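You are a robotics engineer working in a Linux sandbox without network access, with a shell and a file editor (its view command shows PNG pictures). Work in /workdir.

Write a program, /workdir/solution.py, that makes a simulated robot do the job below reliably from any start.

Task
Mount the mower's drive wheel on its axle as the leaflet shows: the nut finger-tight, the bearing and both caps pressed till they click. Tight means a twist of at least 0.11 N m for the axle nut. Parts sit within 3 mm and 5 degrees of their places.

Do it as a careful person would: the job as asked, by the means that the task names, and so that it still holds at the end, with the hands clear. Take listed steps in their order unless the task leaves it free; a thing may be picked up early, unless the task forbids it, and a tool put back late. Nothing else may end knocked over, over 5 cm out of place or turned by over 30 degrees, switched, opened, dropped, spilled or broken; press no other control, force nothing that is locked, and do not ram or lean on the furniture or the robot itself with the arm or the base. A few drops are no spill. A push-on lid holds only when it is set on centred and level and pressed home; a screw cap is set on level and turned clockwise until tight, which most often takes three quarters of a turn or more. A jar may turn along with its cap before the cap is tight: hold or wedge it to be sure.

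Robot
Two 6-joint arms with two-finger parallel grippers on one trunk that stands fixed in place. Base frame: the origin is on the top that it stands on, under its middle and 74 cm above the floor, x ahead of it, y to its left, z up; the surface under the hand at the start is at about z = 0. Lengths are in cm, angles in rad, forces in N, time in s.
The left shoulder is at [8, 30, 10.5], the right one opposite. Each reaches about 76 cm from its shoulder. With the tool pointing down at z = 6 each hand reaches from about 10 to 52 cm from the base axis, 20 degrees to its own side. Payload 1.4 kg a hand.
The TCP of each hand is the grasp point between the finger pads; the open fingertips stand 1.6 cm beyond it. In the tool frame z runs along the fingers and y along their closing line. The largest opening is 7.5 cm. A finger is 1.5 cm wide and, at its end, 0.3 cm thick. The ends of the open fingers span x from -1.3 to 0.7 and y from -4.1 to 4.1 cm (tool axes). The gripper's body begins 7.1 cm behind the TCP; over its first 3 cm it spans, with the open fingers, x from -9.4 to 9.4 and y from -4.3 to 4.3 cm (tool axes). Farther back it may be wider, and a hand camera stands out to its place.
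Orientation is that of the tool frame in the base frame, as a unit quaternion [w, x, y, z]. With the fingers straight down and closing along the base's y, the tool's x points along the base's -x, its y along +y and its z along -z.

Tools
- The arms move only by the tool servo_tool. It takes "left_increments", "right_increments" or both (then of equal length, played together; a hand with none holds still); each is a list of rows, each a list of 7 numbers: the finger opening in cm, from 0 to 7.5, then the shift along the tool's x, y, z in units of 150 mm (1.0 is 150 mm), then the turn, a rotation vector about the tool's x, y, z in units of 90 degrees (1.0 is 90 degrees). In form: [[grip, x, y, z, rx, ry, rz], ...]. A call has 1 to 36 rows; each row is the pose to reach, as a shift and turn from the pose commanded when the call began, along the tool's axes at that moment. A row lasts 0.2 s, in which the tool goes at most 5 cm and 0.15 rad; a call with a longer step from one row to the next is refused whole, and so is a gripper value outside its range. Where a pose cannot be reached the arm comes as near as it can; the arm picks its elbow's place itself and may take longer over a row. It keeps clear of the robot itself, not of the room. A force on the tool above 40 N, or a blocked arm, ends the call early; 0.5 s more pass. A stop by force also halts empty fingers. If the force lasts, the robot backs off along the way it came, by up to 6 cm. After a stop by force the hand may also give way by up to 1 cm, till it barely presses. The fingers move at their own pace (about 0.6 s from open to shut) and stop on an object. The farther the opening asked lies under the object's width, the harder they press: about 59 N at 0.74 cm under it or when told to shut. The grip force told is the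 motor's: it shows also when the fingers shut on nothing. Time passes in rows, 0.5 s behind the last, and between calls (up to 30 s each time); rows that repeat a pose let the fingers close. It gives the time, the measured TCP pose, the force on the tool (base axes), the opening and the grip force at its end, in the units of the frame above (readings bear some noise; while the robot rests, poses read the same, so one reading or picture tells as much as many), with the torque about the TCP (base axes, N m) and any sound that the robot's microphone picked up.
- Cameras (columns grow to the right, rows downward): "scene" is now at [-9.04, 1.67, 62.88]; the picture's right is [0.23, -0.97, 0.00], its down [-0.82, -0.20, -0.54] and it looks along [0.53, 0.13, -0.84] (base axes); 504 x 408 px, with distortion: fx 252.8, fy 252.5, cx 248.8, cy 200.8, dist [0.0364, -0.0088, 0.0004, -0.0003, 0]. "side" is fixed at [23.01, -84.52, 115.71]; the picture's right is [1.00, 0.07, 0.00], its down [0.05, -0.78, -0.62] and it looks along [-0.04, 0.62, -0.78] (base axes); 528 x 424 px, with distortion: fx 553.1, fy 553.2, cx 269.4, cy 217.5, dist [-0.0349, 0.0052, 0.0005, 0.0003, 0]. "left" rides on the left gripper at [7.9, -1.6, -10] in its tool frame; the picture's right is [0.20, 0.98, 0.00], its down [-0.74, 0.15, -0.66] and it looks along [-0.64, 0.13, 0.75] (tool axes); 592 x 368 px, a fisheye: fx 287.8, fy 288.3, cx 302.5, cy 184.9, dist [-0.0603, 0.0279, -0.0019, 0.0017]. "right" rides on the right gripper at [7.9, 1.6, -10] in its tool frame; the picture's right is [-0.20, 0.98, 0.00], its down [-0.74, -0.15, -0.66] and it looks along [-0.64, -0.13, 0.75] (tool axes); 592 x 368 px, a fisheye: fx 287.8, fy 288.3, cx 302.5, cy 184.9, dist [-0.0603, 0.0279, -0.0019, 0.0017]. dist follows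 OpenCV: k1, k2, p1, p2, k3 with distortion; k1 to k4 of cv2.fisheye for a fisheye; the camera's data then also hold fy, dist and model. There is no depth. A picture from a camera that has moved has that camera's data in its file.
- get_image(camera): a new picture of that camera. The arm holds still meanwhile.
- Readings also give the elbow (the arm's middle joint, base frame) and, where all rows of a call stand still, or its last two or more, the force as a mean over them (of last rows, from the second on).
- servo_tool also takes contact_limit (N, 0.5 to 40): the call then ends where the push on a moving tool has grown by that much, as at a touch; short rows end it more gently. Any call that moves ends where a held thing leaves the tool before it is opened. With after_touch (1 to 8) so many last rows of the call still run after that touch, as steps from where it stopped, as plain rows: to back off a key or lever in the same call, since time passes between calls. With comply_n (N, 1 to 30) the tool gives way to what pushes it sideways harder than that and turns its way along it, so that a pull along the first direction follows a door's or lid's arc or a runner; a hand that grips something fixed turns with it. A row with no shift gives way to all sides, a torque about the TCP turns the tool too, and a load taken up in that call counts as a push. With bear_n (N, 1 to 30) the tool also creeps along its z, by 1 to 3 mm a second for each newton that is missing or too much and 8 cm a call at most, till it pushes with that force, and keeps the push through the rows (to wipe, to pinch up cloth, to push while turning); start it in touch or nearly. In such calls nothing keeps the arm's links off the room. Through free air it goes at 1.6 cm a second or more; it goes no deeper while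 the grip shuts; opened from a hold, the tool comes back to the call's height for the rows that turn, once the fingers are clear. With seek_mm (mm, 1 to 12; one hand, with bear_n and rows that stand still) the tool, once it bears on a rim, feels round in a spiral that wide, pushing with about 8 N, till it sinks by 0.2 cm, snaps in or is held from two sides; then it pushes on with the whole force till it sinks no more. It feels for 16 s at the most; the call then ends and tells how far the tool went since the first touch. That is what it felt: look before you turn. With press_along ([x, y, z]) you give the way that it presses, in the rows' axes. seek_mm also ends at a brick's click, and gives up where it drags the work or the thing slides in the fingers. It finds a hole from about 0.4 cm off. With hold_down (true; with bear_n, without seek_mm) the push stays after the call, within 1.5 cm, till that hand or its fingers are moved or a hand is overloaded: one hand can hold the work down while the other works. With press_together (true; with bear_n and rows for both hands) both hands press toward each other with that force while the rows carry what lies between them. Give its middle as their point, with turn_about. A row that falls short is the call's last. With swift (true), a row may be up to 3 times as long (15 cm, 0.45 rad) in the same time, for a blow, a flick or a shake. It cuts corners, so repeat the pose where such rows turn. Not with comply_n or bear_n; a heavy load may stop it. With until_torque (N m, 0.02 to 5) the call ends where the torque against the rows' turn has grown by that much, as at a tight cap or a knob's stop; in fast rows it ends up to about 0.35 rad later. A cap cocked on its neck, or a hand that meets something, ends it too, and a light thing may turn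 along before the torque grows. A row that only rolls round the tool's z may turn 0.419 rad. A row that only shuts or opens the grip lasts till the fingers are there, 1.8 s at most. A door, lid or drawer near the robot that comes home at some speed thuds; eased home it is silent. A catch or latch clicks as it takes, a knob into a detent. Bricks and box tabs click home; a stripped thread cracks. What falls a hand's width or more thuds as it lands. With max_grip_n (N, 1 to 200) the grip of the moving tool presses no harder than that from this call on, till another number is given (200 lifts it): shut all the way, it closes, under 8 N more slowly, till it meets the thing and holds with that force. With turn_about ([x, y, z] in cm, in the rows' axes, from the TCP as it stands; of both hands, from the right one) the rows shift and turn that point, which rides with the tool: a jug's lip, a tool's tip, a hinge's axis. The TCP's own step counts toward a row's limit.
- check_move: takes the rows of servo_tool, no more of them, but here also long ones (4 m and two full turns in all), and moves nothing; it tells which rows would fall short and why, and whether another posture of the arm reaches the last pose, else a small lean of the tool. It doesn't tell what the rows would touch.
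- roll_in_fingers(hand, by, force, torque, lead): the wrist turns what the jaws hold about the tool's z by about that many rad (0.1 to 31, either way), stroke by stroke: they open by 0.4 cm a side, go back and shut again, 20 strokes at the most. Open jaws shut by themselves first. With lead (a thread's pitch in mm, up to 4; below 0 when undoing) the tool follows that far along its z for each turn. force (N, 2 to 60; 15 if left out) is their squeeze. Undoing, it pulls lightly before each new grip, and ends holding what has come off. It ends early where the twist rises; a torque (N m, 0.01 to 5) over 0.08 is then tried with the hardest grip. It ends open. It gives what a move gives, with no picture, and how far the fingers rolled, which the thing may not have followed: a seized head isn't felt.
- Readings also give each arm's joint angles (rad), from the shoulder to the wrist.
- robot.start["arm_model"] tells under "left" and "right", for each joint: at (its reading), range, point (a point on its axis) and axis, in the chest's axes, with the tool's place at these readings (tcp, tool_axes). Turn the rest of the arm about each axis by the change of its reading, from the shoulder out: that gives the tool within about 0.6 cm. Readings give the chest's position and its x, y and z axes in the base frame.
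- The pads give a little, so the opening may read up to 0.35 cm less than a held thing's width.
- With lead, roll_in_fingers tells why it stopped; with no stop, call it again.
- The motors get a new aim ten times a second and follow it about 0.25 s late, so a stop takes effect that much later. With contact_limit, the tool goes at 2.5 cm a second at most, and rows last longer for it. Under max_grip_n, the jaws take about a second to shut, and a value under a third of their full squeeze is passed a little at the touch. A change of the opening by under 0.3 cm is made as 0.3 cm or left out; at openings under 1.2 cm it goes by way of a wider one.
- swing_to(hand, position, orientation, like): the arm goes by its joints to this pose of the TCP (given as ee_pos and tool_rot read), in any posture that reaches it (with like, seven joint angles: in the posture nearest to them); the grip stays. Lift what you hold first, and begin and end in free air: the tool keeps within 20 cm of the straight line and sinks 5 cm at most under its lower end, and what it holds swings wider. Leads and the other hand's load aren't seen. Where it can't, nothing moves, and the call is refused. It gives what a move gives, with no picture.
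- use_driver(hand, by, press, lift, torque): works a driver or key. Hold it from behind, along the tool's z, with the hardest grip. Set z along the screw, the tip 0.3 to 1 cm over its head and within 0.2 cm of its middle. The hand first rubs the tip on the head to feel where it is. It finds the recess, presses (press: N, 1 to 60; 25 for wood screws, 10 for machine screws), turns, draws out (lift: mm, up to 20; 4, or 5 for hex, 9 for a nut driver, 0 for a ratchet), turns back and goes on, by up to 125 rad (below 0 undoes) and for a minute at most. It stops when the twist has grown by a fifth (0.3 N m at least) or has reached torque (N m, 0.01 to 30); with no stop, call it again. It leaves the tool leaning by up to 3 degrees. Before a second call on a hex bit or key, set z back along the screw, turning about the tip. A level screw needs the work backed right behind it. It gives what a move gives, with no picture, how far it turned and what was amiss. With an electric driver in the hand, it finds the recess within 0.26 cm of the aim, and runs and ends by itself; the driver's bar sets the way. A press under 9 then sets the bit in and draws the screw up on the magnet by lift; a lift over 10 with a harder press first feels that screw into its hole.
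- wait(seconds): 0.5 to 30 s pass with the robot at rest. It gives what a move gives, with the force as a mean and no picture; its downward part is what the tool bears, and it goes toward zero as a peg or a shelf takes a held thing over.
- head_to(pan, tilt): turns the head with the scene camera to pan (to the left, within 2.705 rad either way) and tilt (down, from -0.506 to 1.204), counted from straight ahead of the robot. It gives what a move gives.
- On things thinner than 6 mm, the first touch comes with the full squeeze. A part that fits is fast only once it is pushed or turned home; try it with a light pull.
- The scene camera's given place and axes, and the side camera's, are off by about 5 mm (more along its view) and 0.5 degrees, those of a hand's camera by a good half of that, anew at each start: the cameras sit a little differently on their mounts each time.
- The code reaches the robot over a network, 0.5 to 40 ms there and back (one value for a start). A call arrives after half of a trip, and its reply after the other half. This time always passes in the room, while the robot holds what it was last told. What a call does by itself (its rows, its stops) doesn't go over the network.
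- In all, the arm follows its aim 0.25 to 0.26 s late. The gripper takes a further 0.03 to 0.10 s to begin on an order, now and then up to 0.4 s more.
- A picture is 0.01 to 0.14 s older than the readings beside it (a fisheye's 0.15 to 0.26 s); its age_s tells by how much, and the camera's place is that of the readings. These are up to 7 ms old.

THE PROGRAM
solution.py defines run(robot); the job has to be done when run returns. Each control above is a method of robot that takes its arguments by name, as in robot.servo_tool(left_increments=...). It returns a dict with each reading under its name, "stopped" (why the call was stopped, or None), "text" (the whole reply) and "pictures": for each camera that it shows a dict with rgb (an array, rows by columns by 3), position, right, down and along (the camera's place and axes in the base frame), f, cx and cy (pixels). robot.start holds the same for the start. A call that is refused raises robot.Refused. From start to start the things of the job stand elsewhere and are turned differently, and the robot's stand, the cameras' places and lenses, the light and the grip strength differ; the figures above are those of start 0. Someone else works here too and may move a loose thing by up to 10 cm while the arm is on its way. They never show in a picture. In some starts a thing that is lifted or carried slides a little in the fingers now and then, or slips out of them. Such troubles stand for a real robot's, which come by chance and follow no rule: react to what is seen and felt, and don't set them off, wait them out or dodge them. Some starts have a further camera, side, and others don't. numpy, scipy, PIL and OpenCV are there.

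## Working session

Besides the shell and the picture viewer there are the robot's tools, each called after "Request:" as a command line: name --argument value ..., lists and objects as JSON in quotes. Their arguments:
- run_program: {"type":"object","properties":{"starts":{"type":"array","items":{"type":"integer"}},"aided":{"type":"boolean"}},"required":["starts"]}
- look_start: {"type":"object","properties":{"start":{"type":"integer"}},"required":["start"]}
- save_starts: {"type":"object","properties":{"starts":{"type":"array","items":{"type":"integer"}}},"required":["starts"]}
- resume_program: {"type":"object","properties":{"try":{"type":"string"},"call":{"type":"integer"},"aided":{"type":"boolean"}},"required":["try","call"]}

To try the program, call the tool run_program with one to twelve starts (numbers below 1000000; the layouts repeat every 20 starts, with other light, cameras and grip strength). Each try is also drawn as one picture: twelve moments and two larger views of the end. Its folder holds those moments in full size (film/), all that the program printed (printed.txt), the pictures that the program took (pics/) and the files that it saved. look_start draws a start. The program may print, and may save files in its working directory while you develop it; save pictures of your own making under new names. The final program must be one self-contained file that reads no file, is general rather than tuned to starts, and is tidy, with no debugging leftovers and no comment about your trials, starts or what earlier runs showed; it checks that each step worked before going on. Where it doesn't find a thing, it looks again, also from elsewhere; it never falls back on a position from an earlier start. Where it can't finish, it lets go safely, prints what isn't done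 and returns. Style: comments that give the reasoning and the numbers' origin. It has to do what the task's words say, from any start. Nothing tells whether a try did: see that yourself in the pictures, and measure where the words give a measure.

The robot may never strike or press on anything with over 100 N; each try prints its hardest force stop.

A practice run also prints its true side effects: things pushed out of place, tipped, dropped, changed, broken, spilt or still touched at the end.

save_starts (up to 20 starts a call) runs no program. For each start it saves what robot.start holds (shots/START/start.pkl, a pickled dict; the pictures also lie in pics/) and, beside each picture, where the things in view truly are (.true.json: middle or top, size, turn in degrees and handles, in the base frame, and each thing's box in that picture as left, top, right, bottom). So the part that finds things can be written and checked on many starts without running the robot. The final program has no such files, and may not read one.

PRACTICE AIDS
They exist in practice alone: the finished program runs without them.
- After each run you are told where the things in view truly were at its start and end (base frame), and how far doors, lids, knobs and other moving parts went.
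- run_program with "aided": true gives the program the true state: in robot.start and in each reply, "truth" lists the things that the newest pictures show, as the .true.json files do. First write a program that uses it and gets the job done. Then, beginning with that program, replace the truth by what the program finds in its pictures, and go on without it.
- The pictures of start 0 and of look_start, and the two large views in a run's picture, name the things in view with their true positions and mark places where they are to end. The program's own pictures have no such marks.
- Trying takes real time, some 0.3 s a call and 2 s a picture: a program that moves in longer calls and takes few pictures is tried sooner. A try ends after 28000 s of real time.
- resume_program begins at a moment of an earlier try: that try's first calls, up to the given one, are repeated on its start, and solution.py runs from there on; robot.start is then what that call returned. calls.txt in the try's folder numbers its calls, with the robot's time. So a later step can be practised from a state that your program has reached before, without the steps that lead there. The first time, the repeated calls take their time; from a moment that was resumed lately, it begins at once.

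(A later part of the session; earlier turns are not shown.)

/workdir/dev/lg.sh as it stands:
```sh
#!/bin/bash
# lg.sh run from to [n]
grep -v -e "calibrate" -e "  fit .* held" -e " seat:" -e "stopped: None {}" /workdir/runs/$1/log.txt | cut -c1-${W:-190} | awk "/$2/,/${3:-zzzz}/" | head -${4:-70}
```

Request:
run_program --starts '[15,17,2,12,9,10,5,18]' --aided true

```text
start 15: the program ran to its end; ended at 994 s after 496 calls; force stops 1, the hardest at 40 N; side effects: none; picture: runs/045_start15/film.png
truly, at the start (base frame, cm): dust shield middle [42.4, -3.5, 0.8], turned -8.0 degrees; pinion gear middle [35.4, 9.0, 0.7], turned 148.0 degrees; drive wheel middle [24.6, 52.2, 2.2], turned -22.0 degrees; pinion cap middle [26.1, 21.0, 0.5], turned 63.0 degrees; wheel bearing middle [47.9, -21.3, 0.6], turned -58.0 degrees; axle nut middle [22.5, -9.4, 0.6], turned -39.0 degrees; hub cap middle [26.0, 7.6, 1.5], turned 155.0 degrees; carburetor middle [40.7, -39.5, 2.6], turned -102.0 degrees; insulator block middle [30.7, -39.3, 0.7], turned -82.0 degrees; carburetor gasket middle [37.0, -50.0, 1.5], turned -90.0 degrees; spacer plate middle [43.5, -50.0, 1.6], turned -90.0 degrees; gasket stand middle [37.0, -50.0, 0.7], turned -90.0 degrees; port gasket middle [30.5, -50.0, 1.5], turned -90.0 degrees; wheel leaflet middle [65.9, 25.0, 13.3], turned -90.0 degrees; hank of rope middle [69.0, -23.0, 4.4], turned -84.0 degrees
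truly, at the end (base frame, cm): dust shield middle [31.5, 26.1, 3.1], turned -91.0 degrees; pinion gear middle [36.5, 26.0, 3.3], turned -132.0 degrees; drive wheel middle [31.5, 26.0, 4.9], turned -67.0 degrees; pinion cap middle [36.5, 26.0, 4.5], turned 96.0 degrees; wheel bearing middle [31.5, 26.0, 6.7], turned 61.0 degrees; axle nut middle [31.5, 26.0, 8.0], turned 69.0 degrees; hub cap middle [31.5, 26.0, 7.6], turned 95.0 degrees; port gasket middle [30.5, -50.0, 1.5], turned -90.0 degrees; insulator block middle [30.7, -39.3, 0.7], turned -82.0 degrees; carburetor gasket middle [37.0, -50.0, 1.5], turned -90.0 degrees; gasket stand middle [37.0, -50.0, 0.7], turned -90.0 degrees; carburetor middle [40.7, -39.5, 2.6], turned -102.0 degrees; spacer plate middle [43.5, -50.0, 1.6], turned -90.0 degrees; air cleaner base middle [30.5, -87.0, 0.6], turned -86.0 degrees
Trouble: injected drop
Trouble: injected drop
Trouble: the left arm was stopped: stopped in row 2 (left hand): the force on the tool passed its limit at 40 N (the readings are from after the stop); the commanded pose is now the measured one
Trouble: injected drop
The drive wheel is mounted.

start 17: the program ran to its end; ended at 1395 s after 650 calls; force stops 0; side effects: none; picture: runs/045_start17/film.png
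truly, at the start (base frame, cm): dust shield middle [29.4, -4.9, 0.8], turned 79.0 degrees; pinion gear middle [19.9, -19.2, 0.7], turned 142.0 degrees; drive wheel middle [29.1, 49.4, 2.2], turned -80.0 degrees; pinion cap middle [40.4, -18.1, 0.5], turned 10.0 degrees; wheel bearing middle [41.9, 12.5, 0.6], turned -81.0 degrees; axle nut middle [13.9, -19.4, 0.6], turned -114.0 degrees; hub cap middle [6.5, 8.4, 1.5], turned -158.0 degrees; hank of rope middle [59.0, -33.0, 4.4], turned -84.0 degrees; wheel leaflet middle [55.9, 15.0, 13.3], turned -90.0 degrees; carburetor middle [30.7, -49.5, 2.6], turned -102.0 degrees; insulator block middle [20.7, -49.3, 0.7], turned -82.0 degrees; spacer plate middle [33.5, -60.0, 1.6], turned -90.0 degrees; carburetor gasket middle [27.0, -60.0, 1.5], turned -90.0 degrees; gasket stand middle [27.0, -60.0, 0.7], turned -90.0 degrees; paint can middle [56.0, 64.0, 7.9], turned -70.0 degrees
truly, at the end (base frame, cm): dust shield middle [21.5, 16.0, 3.1], turned -88.0 degrees; pinion gear middle [26.5, 16.0, 3.3], turned -152.0 degrees; drive wheel middle [21.5, 16.0, 4.9], turned -171.0 degrees; pinion cap middle [26.5, 16.0, 4.5], turned 130.0 degrees; wheel bearing middle [21.5, 16.0, 6.7], turned -15.0 degrees; axle nut middle [21.5, 16.0, 8.0], turned 160.0 degrees; hub cap middle [21.5, 16.0, 7.6], turned 180.0 degrees; insulator block middle [20.7, -49.3, 0.7], turned -82.0 degrees; port gasket middle [20.5, -60.0, 1.5], turned -90.0 degrees; carburetor gasket middle [27.0, -60.0, 1.5], turned -90.0 degrees; gasket stand middle [27.0, -60.0, 0.7], turned -90.0 degrees; carburetor middle [30.7, -49.5, 2.6], turned -102.0 degrees; spacer plate middle [33.5, -60.0, 1.6], turned -90.0 degrees
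Trouble: injected drop
Trouble: the fallen wheel bearing lies out of reach
Trouble: injected drop
Trouble: injected drop
The drive wheel is mounted.

start 2: the program ran to its end; ended at 1331 s after 601 calls; force stops 0; side effects: none; picture: runs/045_start2/film.png
truly, at the start (base frame, cm): dust shield middle [43.3, 15.3, 0.8], turned -74.0 degrees; pinion gear middle [17.3, 28.4, 0.7], turned 13.0 degrees; drive wheel middle [19.1, 62.4, 2.2], turned -138.0 degrees; pinion cap middle [25.6, 13.2, 0.5], turned -117.0 degrees; wheel bearing middle [22.3, 22.8, 0.6], turned -28.0 degrees; axle nut middle [23.7, -9.4, 0.6], turned 6.0 degrees; hub cap middle [18.4, 2.8, 1.5], turned -144.0 degrees; carburetor middle [40.7, -29.5, 2.6], turned -102.0 degrees; insulator block middle [30.7, -29.3, 0.7], turned -82.0 degrees; carburetor gasket middle [37.0, -40.0, 1.5], turned -90.0 degrees; spacer plate middle [43.5, -40.0, 1.6], turned -90.0 degrees; gasket stand middle [37.0, -40.0, 0.7], turned -90.0 degrees; port gasket middle [30.5, -40.0, 1.5], turned -90.0 degrees; wheel leaflet middle [64.5, 33.9, 13.3], turned -89.0 degrees; hank of rope middle [69.0, -13.0, 4.4], turned -84.0 degrees; carburetor leaflet middle [65.9, -63.0, 13.3], turned -90.0 degrees
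truly, at the end (base frame, cm): dust shield middle [31.5, 36.0, 3.1], turned -91.0 degrees; pinion gear middle [36.5, 36.0, 3.3], turned -39.0 degrees; drive wheel middle [31.5, 36.0, 4.9], turned 173.0 degrees; pinion cap middle [36.5, 36.0, 4.5], turned -77.0 degrees; wheel bearing middle [25.8, 44.0, 0.6], turned 2.0 degrees; axle nut middle [23.7, -9.4, 0.6], turned 6.0 degrees; hub cap middle [18.4, 2.8, 1.5], turned -144.0 degrees; port gasket middle [30.5, -40.0, 1.5], turned -90.0 degrees; carburetor gasket middle [37.0, -40.0, 1.5], turned -90.0 degrees; gasket stand middle [37.0, -40.0, 0.7], turned -90.0 degrees; insulator block middle [30.7, -29.3, 0.7], turned -82.0 degrees; air cleaner base middle [30.5, -77.0, 0.6], turned -86.0 degrees; spacer plate middle [43.5, -40.0, 1.6], turned -90.0 degrees; carburetor middle [40.7, -29.5, 2.6], turned -102.0 degrees; foam pad middle [39.5, -77.0, 0.5], turned -85.0 degrees
Trouble: injected drop
Trouble: the left arm was stopped: stopped in row 14 (left hand): the held thing left the tool; the commanded pose is now the measured one
Trouble: the fallen wheel bearing is not gripped: the opening is 0.0 cm
Trouble: the fallen wheel bearing is not gripped: the opening is 0.0 cm
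Trouble: the fallen wheel bearing is not gripped: the opening is 0.0 cm
Trouble: the fallen wheel bearing is not gripped: the opening is 0.0 cm
Trouble: the fallen wheel bearing is not gripped: the opening is 0.0 cm
Trouble: the fallen wheel bearing is not gripped: the opening is 0.0 cm
Trouble: the fallen wheel bearing is not gripped: the opening is 0.0 cm
Stopped: 9 attempts at one step have failed
Not mounted: wheel bearing, axle nut, hub cap

start 12: the program ran to its end; ended at 1443 s after 699 calls; force stops 0; side effects: none; picture: runs/045_start12/film.png
truly, at the start (base frame, cm): dust shield middle [33.1, -43.4, 0.8], turned 94.0 degrees; pinion gear middle [36.2, -28.5, 0.7], turned 23.0 degrees; drive wheel middle [22.4, 5.1, 2.2], turned -124.0 degrees; pinion cap middle [20.0, -28.1, 0.5], turned 73.0 degrees; wheel bearing middle [25.1, -24.9, 0.6], turned -153.0 degrees; axle nut middle [15.7, -60.9, 0.6], turned -33.0 degrees; hub cap middle [57.1, -54.0, 1.5], turned -47.0 degrees; paint can middle [66.0, 34.0, 7.9], turned -70.0 degrees; wheel leaflet middle [57.6, -3.9, 13.3], turned -71.0 degrees
truly, at the end (base frame, cm): dust shield middle [31.5, -13.9, 3.1], turned -90.0 degrees; pinion gear middle [36.5, -14.0, 3.3], turned -6.0 degrees; drive wheel middle [31.5, -14.0, 4.9], turned -153.0 degrees; pinion cap middle [36.5, -14.0, 4.5], turned 153.0 degrees; wheel bearing middle [31.5, -14.0, 6.7], turned -46.0 degrees; axle nut middle [31.5, -14.0, 8.0], turned -71.0 degrees; hub cap middle [31.5, -14.0, 7.6], turned 14.0 degrees; insulator block middle [30.7, -79.3, 0.7], turned -82.0 degrees; carburetor middle [40.7, -79.5, 2.6], turned -102.0 degrees
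Trouble: injected drop
Trouble: the fallen pinion gear is not gripped: the opening is 1.34 cm
Trouble: injected drop
Trouble: the axle nut is not where it was seen
Trouble: injected drop
The drive wheel is mounted.

start 9: the program ran to its end; ended at 1372 s after 664 calls; force stops 0; side effects: none; picture: runs/045_start9/film.png
truly, at the start (base frame, cm): dust shield middle [26.6, -16.3, 0.8], turned -78.0 degrees; pinion gear middle [40.4, 19.8, 0.7], turned 141.0 degrees; drive wheel middle [60.5, 22.1, 2.2], turned 26.0 degrees; pinion cap middle [23.4, 14.4, 0.5], turned -80.0 degrees; wheel bearing middle [11.0, -19.6, 0.6], turned 51.0 degrees; axle nut middle [17.5, -35.0, 0.6], turned -149.0 degrees; hub cap middle [12.3, 16.8, 1.5], turned -40.0 degrees; hank of rope middle [25.5, -50.9, 4.4], turned -129.0 degrees; wheel leaflet middle [62.5, -10.5, 13.3], turned -136.0 degrees; carburetor middle [-6.2, -42.6, 2.6], turned -147.0 degrees
truly, at the end (base frame, cm): dust shield middle [33.7, 10.3, 3.1], turned -134.0 degrees; pinion gear middle [37.1, 6.7, 3.3], turned 23.0 degrees; drive wheel middle [33.6, 10.3, 4.9], turned 22.0 degrees; pinion cap middle [37.1, 6.7, 4.5], turned -165.0 degrees; wheel bearing middle [33.6, 10.3, 6.7], turned -53.0 degrees; hub cap middle [33.6, 10.3, 7.6], turned -106.0 degrees; hank of rope middle [25.5, -50.9, 4.4], turned -129.0 degrees; carburetor middle [-6.2, -42.6, 2.6], turned -147.0 degrees; spacer plate middle [-11.6, -52.0, 1.6], turned -135.0 degrees; insulator block middle [-13.2, -35.4, 0.7], turned -127.0 degrees; carburetor gasket middle [-16.2, -47.4, 1.5], turned -135.0 degrees; gasket stand middle [-16.3, -47.4, 0.7], turned -135.0 degrees; port gasket middle [-20.8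, -42.8, 1.5], turned -135.0 degrees
Trouble: injected drop
Trouble: the fallen pinion cap is not gripped: the opening is 0.0 cm
Trouble: the drive wheel is not where it was seen
Trouble: injected drop
Trouble: injected drop
Trouble: the axle nut is not gripped: the opening is 1.84 cm
The drive wheel is mounted.

start 10: the program ran to its end; ended at 1410 s after 693 calls; force stops 0; side effects: none; picture: runs/045_start10/film.png
truly, at the start (base frame, cm): dust shield middle [37.5, -6.7, 0.8], turned 58.0 degrees; pinion gear middle [18.6, -24.1, 0.7], turned 74.0 degrees; drive wheel middle [26.9, 46.3, 2.2], turned -77.0 degrees; pinion cap middle [11.4, 4.5, 0.5], turned 59.0 degrees; wheel bearing middle [18.1, 7.2, 0.6], turned -29.0 degrees; axle nut middle [8.0, -12.7, 0.6], turned -72.0 degrees; hub cap middle [33.3, -21.7, 1.5], turned 78.0 degrees; carburetor middle [35.7, -49.5, 2.6], turned -102.0 degrees; wheel leaflet middle [59.8, 15.5, 13.3], turned -87.0 degrees; hank of rope middle [64.0, -33.0, 4.4], turned -84.0 degrees; insulator block middle [25.7, -49.3, 0.7], turned -82.0 degrees; spacer plate middle [38.5, -60.0, 1.6], turned -90.0 degrees; carburetor gasket middle [32.0, -60.0, 1.5], turned -90.0 degrees; gasket stand middle [32.0, -60.0, 0.7], turned -90.0 degrees; port gasket middle [25.5, -60.0, 1.5], turned -90.0 degrees; paint can middle [61.0, 64.0, 7.9], turned -70.0 degrees
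truly, at the end (base frame, cm): dust shield middle [26.6, 16.0, 3.1], turned -90.0 degrees; pinion gear middle [31.5, 16.0, 3.3], turned 76.0 degrees; drive wheel middle [26.5, 16.0, 4.9], turned -137.0 degrees; pinion cap middle [31.5, 16.0, 4.5], turned 109.0 degrees; wheel bearing middle [26.5, 16.0, 6.7], turned -131.0 degrees; axle nut middle [26.5, 16.0, 8.0], turned -11.0 degrees; hub cap middle [26.5, 16.0, 7.6], turned 68.0 degrees; insulator block middle [25.7, -49.3, 0.7], turned -82.0 degrees; port gasket middle [25.5, -60.0, 1.5], turned -90.0 degrees; carburetor gasket middle [32.0, -60.0, 1.5], turned -90.0 degrees; gasket stand middle [32.0, -60.0, 0.7], turned -90.0 degrees; carburetor middle [35.7, -49.5, 2.6], turned -102.0 degrees; spacer plate middle [38.5, -60.0, 1.6], turned -90.0 degrees
Trouble: injected drop
Trouble: injected drop
Trouble: injected drop
The drive wheel is mounted.

start 5: the program ran to its end; ended at 1600 s after 707 calls; force stops 0; side effects: none; picture: runs/045_start5/film.png
truly, at the start (base frame, cm): dust shield middle [31.3, -6.4, 0.8], turned -162.0 degrees; pinion gear middle [41.5, -23.3, 0.7], turned 51.0 degrees; drive wheel middle [27.1, 45.3, 2.2], turned 66.0 degrees; pinion cap middle [45.3, -2.5, 0.5], turned 154.0 degrees; wheel bearing middle [19.6, -22.3, 0.6], turned 59.0 degrees; axle nut middle [12.5, 12.1, 0.6], turned -138.0 degrees; hub cap middle [12.4, -5.3, 1.5], turned 59.0 degrees; carburetor middle [35.7, -49.5, 2.6], turned -102.0 degrees; wheel leaflet middle [60.2, 13.8, 13.3], turned -89.0 degrees; hank of rope middle [64.0, -33.0, 4.4], turned -84.0 degrees; insulator block middle [25.7, -49.3, 0.7], turned -82.0 degrees; spacer plate middle [38.5, -60.0,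 1.6], turned -90.0 degrees; carburetor gasket middle [32.0, -60.0, 1.5], turned -90.0 degrees; gasket stand middle [32.0, -60.0, 0.7], turned -90.0 degrees; port gasket middle [25.5, -60.0, 1.5], turned -90.0 degrees; paint can middle [61.0, 64.0, 7.9], turned -70.0 degrees
truly, at the end (base frame, cm): dust shield middle [26.5, 16.0, 3.1], turned -89.0 degrees; drive wheel middle [26.5, 16.0, 4.9], turned -53.0 degrees; pinion cap middle [31.5, 16.0, 4.5], turned -33.0 degrees; wheel bearing middle [26.5, 16.0, 6.7], turned -3.0 degrees; axle nut middle [26.5, 16.0, 8.0], turned 47.0 degrees; hub cap middle [26.5, 16.0, 7.6], turned 99.0 degrees; insulator block middle [25.7, -49.3, 0.7], turned -82.0 degrees; port gasket middle [25.5, -60.0, 1.5], turned -90.0 degrees; carburetor gasket middle [32.0, -60.0, 1.5], turned -90.0 degrees; gasket stand middle [32.0, -60.0, 0.7], turned -90.0 degrees; carburetor middle [35.7, -49.5, 2.6], turned -102.0 degrees; spacer plate middle [38.5, -60.0, 1.6], turned -90.0 degrees
Trouble: the axle nut is not where it was seen
Trouble: the left arm was stopped: stopped in row 6 (left hand): the held thing left the tool; the commanded pose is now the measured one
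Trouble: injected drop
Trouble: injected drop
Trouble: the fallen wheel bearing lies out of reach
Trouble: the fallen wheel bearing lies out of reach
Trouble: the fallen wheel bearing lies out of reach
Trouble: the fallen wheel bearing lies out of reach
Trouble: the fallen wheel bearing lies out of reach
Trouble: injected drop
Trouble: the axle nut is not gripped: the opening is 1.84 cm
The drive wheel is mounted.

start 18: the program ran to its end; ended at 1612 s after 752 calls; force stops 0; side effects: none; picture: runs/045_start18/film.png
truly, at the start (base frame, cm): dust shield middle [45.5, -13.4, 0.8], turned -61.0 degrees; pinion gear middle [16.9, -28.4, 0.7], turned -61.0 degrees; drive wheel middle [28.0, 39.9, 2.2], turned -106.0 degrees; pinion cap middle [22.4, 4.9, 0.5], turned -146.0 degrees; wheel bearing middle [27.9, -11.8, 0.6], turned -86.0 degrees; axle nut middle [28.6, 1.3, 0.6], turned 90.0 degrees; hub cap middle [50.5, -34.0, 1.5], turned -178.0 degrees; wheel leaflet middle [57.7, 25.8, 13.3], turned -106.0 degrees; carburetor middle [40.7, -49.5, 2.6], turned -102.0 degrees; insulator block middle [30.7, -49.3, 0.7], turned -82.0 degrees; hank of rope middle [69.0, -33.0, 4.4], turned -84.0 degrees; carburetor gasket middle [37.0, -60.0, 1.5], turned -90.0 degrees; spacer plate middle [43.5, -60.0, 1.6], turned -90.0 degrees; gasket stand middle [37.0, -60.0, 0.7], turned -90.0 degrees; port gasket middle [30.5, -60.0, 1.5], turned -90.0 degrees; paint can middle [66.0, 64.0, 7.9], turned -70.0 degrees
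truly, at the end (base frame, cm): dust shield middle [31.5, 16.0, 3.1], turned -89.0 degrees; pinion gear middle [36.5, 16.0, 3.3], turned -141.0 degrees; drive wheel middle [31.5, 16.0, 4.9], turned -148.0 degrees; pinion cap middle [36.5, 16.0, 4.5], turned -127.0 degrees; wheel bearing middle [31.5, 16.0, 6.7], turned -2.0 degrees; hub cap middle [31.5, 16.0, 7.6], turned -68.0 degrees; insulator block middle [30.7, -49.3, 0.7], turned -82.0 degrees; port gasket middle [30.5, -60.0, 1.5], turned -90.0 degrees; carburetor gasket middle [37.0, -60.0, 1.5], turned -90.0 degrees; gasket stand middle [37.0, -60.0, 0.7], turned -90.0 degrees; carburetor middle [40.7, -49.5, 2.6], turned -102.0 degrees; spacer plate middle [43.5, -60.0, 1.6], turned -90.0 degrees
Trouble: the right arm was stopped: stopped in row 5 (right hand): the held thing left the tool; the commanded pose is now the measured one
Trouble: injected drop
Trouble: the left arm was stopped: stopped in row 4 (left hand): the held thing left the tool; the commanded pose is now the measured one
Trouble: injected drop
Trouble: injected drop
Trouble: the fallen axle nut is not gripped: the opening is 0.0 cm
Trouble: the axle nut is not gripped: the opening is 1.83 cm
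The drive wheel is mounted.
```

```bash
cd /workdir && W=150 dev/lg.sh 045_start2 "INJECT DROP wheel bearing" zzzz 200 | grep -v "travel\|settled\|seat moved" | head -60; echo ======; W=150 dev/lg.sh 045_start15 "INJECT DROP axle" "TROUBLE.*force" 60 | grep -v "seat moved" | tail -22
```

```text
[214 316s] INJECT DROP wheel bearing [31.8 36.7 15.3]
[215 317s] TROUBLE wheel bearing injected drop
[220 323s]   fit 74 pic 58 seated wheel bearing: share 0.42 seen 1.00 [32.41 36.94  6.39  0.16 -0.14  0.6 ]
[220 323s]   seated [ 0.06 -0.15  0.38 -0.01 -0.13 -0.  ]
[227 337s] WHERE wheel bearing [32.1 36.8 13.1]
[227 337s] TRUTH wheel bearing [28.2, 33.2, 6.1] -114.0 180 [5.5, 6.7]
[227 337s]   candidate [29.  34.2  6.6] 21.5 [0.68 0.62 0.69]
[227 337s]   candidate [32.4 36.4  8.2] 21.8 [0.68 0.69 0.57]
[227 337s]   candidate [33.  30.6  8.1] 9.2 [0.46 0.7  0.62]
[227 337s]   candidate [38.4 35.9  8. ] 8.8 [0.44 0.61 0.7 ]
[227 337s]   fit 75 pic 59 lying wheel bearing 24: share 0.68 seen 1.00 [  29.03   34.23    6.63    7.03 -176.76   -4.82]
[227 337s]   fit 76 pic 60 lying wheel bearing 15: share 0.62 seen 1.00 [  28.85   34.69    6.75   -0.02 -179.05   -5.1 ]
[227 337s]   fit 77 pic 61 lying wheel bearing 25: share 0.69 seen 1.00 [ 29.1   34.26   6.56   7.68 178.17   0.62]
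[227 337s]   fit 78 pic 59 fallen wheel bearing: share 0.68 seen 1.00 [28.96 34.4  -0.39  0.12  0.03 11.13]
[227 337s]   fit 79 pic 60 fallen wheel bearing: share 0.79 seen 0.97 [29.22 33.66 -0.47 -0.18  0.07 13.14]
[227 337s]   fit 80 pic 61 fallen wheel bearing: share 0.76 seen 1.00 [29.21 34.28 -0.42 -0.03  0.03 14.65]
[228 337s] choose fallen wheel bearing 330 left False lean 32
[231 372s]   fit 81 pic 62 fallen wheel bearing: share 0.38 seen 1.00 [29.71 34.9  -0.22  0.13 -0.19 15.43]
[239 380s]   load moved [-0.11  0.09 -0.06  0.18  0.48  0.1 ] opening 2.69
[241 382s]   load moved [ 0.01 -0.   -0.69  0.4  -0.64  0.12] opening 2.67
[245 390s]   load moved [-0.05 -0.01 -0.03  0.02 -1.   -2.27] opening 2.67
[246 392s]   lower 1.30 at [-0.08  0.25  1.6   0.62  0.09  0.01] F [-0.8, 0.0, 1.0]
[247 393s]   lower 0.60 at [-0.1   0.13  0.66  0.34  0.14  0.03] F [-0.3, -1.3, 1.0]
[248 394s]   lower 0.20 at [-0.05  0.07  0.3   0.2   0.12  0.1 ] F [-0.8, 0.4, 1.8]
[250 397s]   lower -0.60 at [ 0.31  0.07  0.07 -0.23 -1.34  0.3 ] F [-0.9, -0.1, 3.0]
[251 400s]   lower -0.80 at [ 0.8  -0.38 -0.23 -0.9  -1.83 -0.02] F [1.6, -3.3, 1.6]
[260 417s] WHERE wheel bearing [18.9 51.3  0. ]
[260 417s] TRUTH wheel bearing [18.7, 50.2, 0.6] 7.0 180 [0.0, 1.2]
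[260 417s]   candidate [19.5 51.   1.1] 34.9 [0.96 0.87 0.82]
[260 417s]   candidate [28.6 47.1  7.1] 5.6 [0.   0.67 0.7 ]
[260 417s]   candidate [20.8 56.4  1.7] -1.2 [0.5  0.48 0.65]
[260 417s]   candidate [22.1 44.4  1.3] 1.6 [0.47 0.55 0.59]
[260 417s]   fit 85 pic 66 lying wheel bearing 40: share 0.96 seen 1.00 [  19.53   51.03    1.08   -6.93 -176.58   -2.57]
[260 417s]   fit 86 pic 67 lying wheel bearing 32: share 0.87 seen 1.00 [ 19.54  50.98   1.07   6.15 177.25   0.75]
[260 417s]   fit 87 pic 68 lying wheel bearing 33: share 0.82 seen 1.00 [ 19.42  51.06   1.09  -7.67 179.04   1.15]
[260 417s]   fit 88 pic 66 fallen wheel bearing: share 0.99 seen 1.00 [ 19.37  51.16  -0.47  -0.07   0.06 151.04]
[260 417s]   fit 89 pic 67 fallen wheel bearing: share 0.69 seen 1.00 [ 19.56  50.99  -0.16  -0.51  -0.06 151.42]
[260 417s]   fit 90 pic 68 fallen wheel bearing: share 0.85 seen 1.00 [ 19.46  51.2   -0.38  -0.23  -0.16 151.  ]
[261 417s] choose fallen wheel bearing 215 left False lean 40
[265 454s]   fit 91 pic 69 fallen wheel bearing: share 0.43 seen 1.00 [ 20.82  50.41  -0.35   0.19   0.1  150.28]
[273 462s]   load moved [-0.04 -0.12  0.04  0.37 -0.4   0.2 ] opening 2.55
[275 464s]   load moved [-0.02  0.02  0.02  0.15 -0.86  0.12] opening 2.55
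[277 468s]    call servo_tool {} stopped: stopped in row 14 (left hand): the held thing left the tool; the commanded pose is now the measured one {}
[277 468s] TRUTH wheel bearing [25.8, 44.0, 0.6] 2.0 180 [0.0, 1.2]
[277 468s] TROUBLE wheel bearing the left arm was stopped: stopped in row 14 (left hand): the held thing left the tool; the commanded pose is now the 
[282 477s]   fit 95 pic 72 seated wheel bearing: share 0.40 seen 1.00 [32.42 36.89  6.41  0.21 -0.02  0.68]
[282 477s]   seated [ 0.01 -0.1   0.38 -0.01 -0.06 -0.  ]
[289 492s] WHERE wheel bearing [20.1 48.2  4.7]
[289 492s] TRUTH wheel bearing [25.8, 44.0, 0.6] 2.0 180 [0.0, 1.2]
[289 492s]   candidate [22.5 43.5  1.3] 1.2 [0.53 0.47 0.7 ]
[289 492s]   candidate [24.4 45.2  1.3] 6.4 [0.56 0.49 0.68]
[289 492s]   candidate [27.7 41.1  7.9] 7.2 [0.   0.68 0.68]
[289 492s]   candidate [29.8 39.8  6.8] 10.6 [0.   0.55 0.44]
[289 492s]   fit 96 pic 73 lying wheel bearing 0: share 0.00 seen 0.00 [ 29.82  39.76   6.76  10.6   25.59 -44.15]
[289 492s]   fit 97 pic 74 lying wheel bearing 23: share 0.55 seen 0.91 [ 30.72  41.06   6.69  15.52  31.19 -44.22]
[289 492s]   fit 98 pic 75 lying wheel bearing 9: share 0.44 seen 1.00 [ 31.1   40.61   6.86  17.46  29.97 -44.77]
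[289 492s]   fit 99 pic 73 fallen wheel bearing: share 0.00 seen 0.00 [ 29.93  39.57   0.     0.     0.   -49.26]
[289 492s]   fit 100 pic 74 fallen wheel bearing: share 0.60 seen 1.00 [ 31.53  41.29  -0.06  -0.2    0.28 -39.31]
[289 492s]   fit 101 pic 75 fallen wheel bearing: share 0.49 seen 1.00 [ 32.05  40.26  -0.28   0.13   0.18 -42.  ]
[290 492s] choose fallen wheel bearing 43 left False lean 14
======
[278 421s] INJECT DROP axle nut [31.4 26.1 15.3]
[279 422s] TROUBLE axle nut injected drop
[282 426s]   travel left 11 [[31.2, 26.2, 15.6], [31.4, 26.2, 13.5], [31.4, 26.2, 13.5]]
[284 431s]   fit 87 pic 68 seated axle nut: share 0.98 seen 1.00 [31.45 26.09  8.2   0.12  0.03  9.9 ]
[284 431s]   seated [-0.01 -0.02  0.9   0.07  0.04 10.  ]
[284 431s]   travel left 4 [[31.5, 26.1, 12.8]]
[286 436s]   lower 1.50 at [-0.23 -0.17  1.44 -0.54  0.41 -0.14] F [2.5, -0.4, 0.0]
[287 437s]   lower 0.70 at [-0.11 -0.04  0.72  0.09 -0.18 -0.16] F [2.2, -0.7, 1.2]
[288 439s]   lower 0.00 at [ 0.03  0.13  0.23  0.47 -0.44 -0.17] F [1.6, -0.6, 0.9]
[290 449s]   stroke 0 120 [   0.1    -0.02    0.26    0.18   -0.27 -118.86] [2.3, -0.6, 3.7] [-0.15, 0.05, 0.1] 1.58 j5 -1.09 -10.0
[292 455s]   stroke 120 0 [ 0.27  0.04 -0.28 -0.31  0.1  -0.52] [3.3, -0.9, 0.7] [-0.02, 0.0, -0.04] 3.3 j5 0.72 13.0
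[293 456s]    call servo_tool {} stopped: stopped in row 2 (left hand): the force on the tool passed its limit at 40 N (the readings are from after th
[293 456s] TROUBLE axle nut the left arm was stopped: stopped in row 2 (left hand): the force on the tool passed its limit at 40 N (the readings are f
```

```bash
cd /workdir && W=150 dev/lg.sh 045_start5 "INJECT DROP wheel bearing" "saved before_axle" 400 | grep "TRUTH\|candid\|choose\|TROUBLE\|check\|lying" | uniq | head -52; echo ====; for r in 045_start9 045_start5 045_start18; do grep -B9 "TROUBLE.*axle nut is not gripped: the opening is 1.8" runs/$r/log.txt | grep -v "calib\|travel\|call" | cut -c1-150; done
```

```text
[338 594s] TROUBLE wheel bearing injected drop
[350 614s] TRUTH wheel bearing [23.3, 11.7, 6.8] 178.0 149 [5.2, 8.4]
[350 614s]   candidate [23.1 11.4  7.7] 13.3 [0.49 0.63 0.62]
[350 614s]   candidate [25.6 15.1  8.1] 19.4 [0.6  0.69 0.63]
[350 614s]   candidate [25.4  9.2  8. ] 6.0 [0.43 0.69 0.56]
[350 614s]   candidate [33.7  4.7  2.8] 6.0 [0.6  0.65 0.65]
[350 614s]   fit 108 pic 84 lying wheel bearing 9: share 0.49 seen 1.00 [ 23.11  11.4    7.68 134.88  54.56 -70.17]
[350 614s]   fit 109 pic 85 lying wheel bearing 17: share 0.63 seen 1.00 [ 23.08  11.61   7.43 138.82  62.99 -44.95]
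[350 614s]   fit 110 pic 86 lying wheel bearing 14: share 0.62 seen 1.00 [ 22.76  11.51   7.37 140.35  55.84 -65.11]
[350 614s] TRUTH wheel bearing [23.3, 11.7, 6.8] 178.0 149 [5.2, 8.4]
[350 614s] TROUBLE wheel bearing the fallen wheel bearing lies out of reach
[362 663s] TRUTH wheel bearing [23.3, 11.7, 6.8] 178.0 149 [5.2, 8.4]
[362 663s]   candidate [23.  11.4  7.4] 21.3 [0.6  0.74 0.74]
[362 663s]   candidate [31.   4.3  3. ] 6.4 [0.75 0.44 0.55]
[362 663s]   candidate [29.1 10.3  8.1] 9.8 [0.56 0.6  0.75]
[362 663s]   candidate [25.4 15.   8.2] 17.8 [0.56 0.66 0.66]
[362 663s]   fit 116 pic 88 lying wheel bearing 15: share 0.60 seen 1.00 [ 23.04  11.43   7.41 147.73  64.24 -37.73]
[362 663s]   fit 117 pic 89 lying wheel bearing 26: share 0.74 seen 1.00 [ 23.1   11.66   7.56 147.26  62.9  -36.09]
[362 663s]   fit 118 pic 90 lying wheel bearing 23: share 0.74 seen 1.00 [ 23.07  11.62   7.46 149.72  66.48 -36.77]
[362 663s] TRUTH wheel bearing [23.3, 11.7, 6.8] 178.0 149 [5.2, 8.4]
[362 663s] TROUBLE wheel bearing the fallen wheel bearing lies out of reach
[374 713s] TRUTH wheel bearing [23.3, 11.7, 6.8] 178.0 149 [5.2, 8.4]
[374 713s]   candidate [23.  11.5  7.5] 18.4 [0.62 0.78 0.54]
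[374 713s]   candidate [31.5  2.9  3.8] 9.8 [0.65 0.57 0.78]
[374 713s]   candidate [29.4 10.7  8.1] 9.9 [0.53 0.6  0.77]
[374 713s]   candidate [25.6 15.   8.2] 14.2 [0.38 0.62 0.69]
[374 713s]   fit 124 pic 92 lying wheel bearing 17: share 0.62 seen 1.00 [ 23.    11.45   7.45 147.83  63.11 -37.08]
[374 713s]   fit 125 pic 93 lying wheel bearing 28: share 0.78 seen 1.00 [ 23.1   11.64   7.56 147.5   62.78 -36.91]
[374 713s]   fit 126 pic 94 lying wheel bearing 10: share 0.54 seen 1.00 [ 22.4   11.55   7.62 144.54  62.46 -37.2 ]
[374 713s] TRUTH wheel bearing [23.3, 11.7, 6.8] 178.0 149 [5.2, 8.4]
[374 713s] TROUBLE wheel bearing the fallen wheel bearing lies out of reach
[386 763s] TRUTH wheel bearing [23.3, 11.7, 6.8] 178.0 149 [5.2, 8.4]
[386 763s]   candidate [23.  11.5  7.4] 21.8 [0.65 0.76 0.68]
[386 763s]   candidate [25.4 15.   8.3] 14.6 [0.56 0.6  0.58]
[386 763s]   candidate [30.4 10.7  8.1] 5.5 [0.56 0.62 0.79]
[386 763s]   candidate [31.   4.3  3. ] 6.3 [0.8  0.43 0.52]
[386 763s]   fit 132 pic 96 lying wheel bearing 17: share 0.65 seen 1.00 [ 23.05  11.47   7.37 148.02  64.53 -36.89]
[386 763s]   fit 133 pic 97 lying wheel bearing 28: share 0.76 seen 1.00 [ 23.1   11.67   7.6  146.81  62.78 -36.48]
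[386 763s]   fit 134 pic 98 lying wheel bearing 20: share 0.68 seen 1.00 [ 23.08  11.64   7.44 147.55  68.2  -36.2 ]
[386 763s] TRUTH wheel bearing [23.3, 11.7, 6.8] 178.0 149 [5.2, 8.4]
[386 763s] TROUBLE wheel bearing the fallen wheel bearing lies out of reach
[398 812s] TRUTH wheel bearing [23.3, 11.7, 6.8] 178.0 149 [5.2, 8.4]
[398 812s]   candidate [23.  11.4  7.5] 16.4 [0.66 0.71 0.46]
[398 812s]   candidate [29.4 10.8  8.2] 7.0 [0.44 0.62 0.68]
[398 812s]   candidate [31.5  2.9  3.9] 9.7 [0.67 0.62 0.72]
[398 812s]   candidate [25.2 14.8  8.7] 14.5 [0.59 0.53 0.65]
[398 812s]   fit 140 pic 100 lying wheel bearing 19: share 0.66 seen 1.00 [ 23.    11.43   7.49 148.42  62.84 -37.56]
[398 812s]   fit 141 pic 101 lying wheel bearing 24: share 0.71 seen 1.00 [ 23.11  11.65   7.6  148.33  63.21 -34.75]
[398 812s]   fit 142 pic 102 lying wheel bearing 6: share 0.46 seen 1.00 [ 22.43  11.4    7.46 153.5   63.52 -34.74]
[398 812s] TRUTH wheel bearing [23.3, 11.7, 6.8] 178.0 149 [5.2, 8.4]
[398 812s] TROUBLE wheel bearing the fallen wheel bearing lies out of reach
[410 862s] TRUTH wheel bearing [23.3, 11.7, 6.8] 178.0 149 [5.2, 8.4]
====
[483 901s]   settled 1 [ 0.    0.06  0.07 -0.15 -0.1   0.07] lag [ 0.9 -0.1  8.9 -9.3  5.  -0. ]
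[485 902s]   load moved [-0.06  0.06  0.05 -0.64 -0.63 -0.5 ] opening 1.84
[485 902s]   fit 152 pic 118 held fallen axle nut: share 0.89 seen 0.79 [ 31.36   8.9    0.24   0.04  -0.99 101.77]
[487 904s]   load moved [ 0.01  0.01  0.03 -0.2  -0.23  0.67] opening 1.84
[487 904s]   fit 153 pic 119 held fallen axle nut: share 0.97 seen 0.77 [ 31.21   9.03   2.7    0.94  -1.38 102.44]
[490 909s] TRUTH axle nut [32.3, 29.5, 3.3] -180.0 2 [2.7, 4.0]
[490 909s] TROUBLE axle nut the axle nut is not gripped: the opening is 1.84 cm
[523 1127s]   settled 1 [ 0.01 -0.02 -0.07  0.06 -0.05  0.39] lag [ 1.7  2.   8.6 -3.8  4.   9.3]
[525 1129s]   load moved [ 0.04 -0.12  0.15  0.36  0.01  0.36] opening 1.84
[525 1129s]   fit 184 pic 130 held fallen axle nut: share 0.88 seen 0.71 [  22.32   17.92    0.25    0.25   -0.42 -115.97]
[527 1131s]   load moved [ 0.01 -0.01 -0.01 -0.1   0.02  0.42] opening 1.84
[527 1131s]   fit 185 pic 131 held fallen axle nut: share 0.74 seen 0.71 [  22.25   17.95    2.92   -0.15    0.39 -115.52]
[530 1135s] TRUTH axle nut [33.7, 33.2, 3.2] -59.0 2 [2.6, 3.9]
[530 1135s] TROUBLE axle nut the axle nut is not gripped: the opening is 1.84 cm
[540 1081s]   settled 4 [ 0.08  0.12  0.12  0.02  0.16 -0.29] lag [15.9 -5.6 24.8 -2.2 -5.2  2.8]
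[542 1082s]   load moved [ 0.1  -0.07  0.06  0.24 -0.27  1.08] opening 1.83
[542 1082s]   fit 163 pic 128 held fallen axle nut: share 0.91 seen 0.73 [  27.15   19.57   -0.15   -0.07   -0.35 -119.33]
[544 1084s]   load moved [ 0.   -0.    0.04  0.   -0.05  0.55] opening 1.83
[544 1084s]   fit 164 pic 129 held fallen axle nut: share 0.89 seen 0.73 [  27.47   19.44    3.15    0.11   -0.42 -118.79]
[547 1089s] TRUTH axle nut [12.8, 3.5, 4.1] -19.0 1 [3.4, 4.7]
[547 1089s] TROUBLE axle nut the axle nut is not gripped: the opening is 1.83 cm
```

```bash
cd /workdir; ls; wc -l src/*.py; cat build.py
```

```text
build.py
dev
pics
runs
shots
solution.py
src
start0
   266 src/a_geometry.py
   157 src/b_things.py
   300 src/c_arm.py
    90 src/d_room.py
   224 src/e_finding.py
   346 src/f_bench.py
   530 src/g_job.py
  1913 total
import glob,sys,re
src=''.join(open(f).read() for f in sorted(glob.glob('/workdir/src/[a-z]_*.py')))
open('/workdir/dev/core.py','w').write(src)
if 'final' in sys.argv:
    out=''.join(l for l in src.splitlines(True) if not l.rstrip().endswith('# DBG'))
    open('/workdir/solution.py','w').write(out)
```

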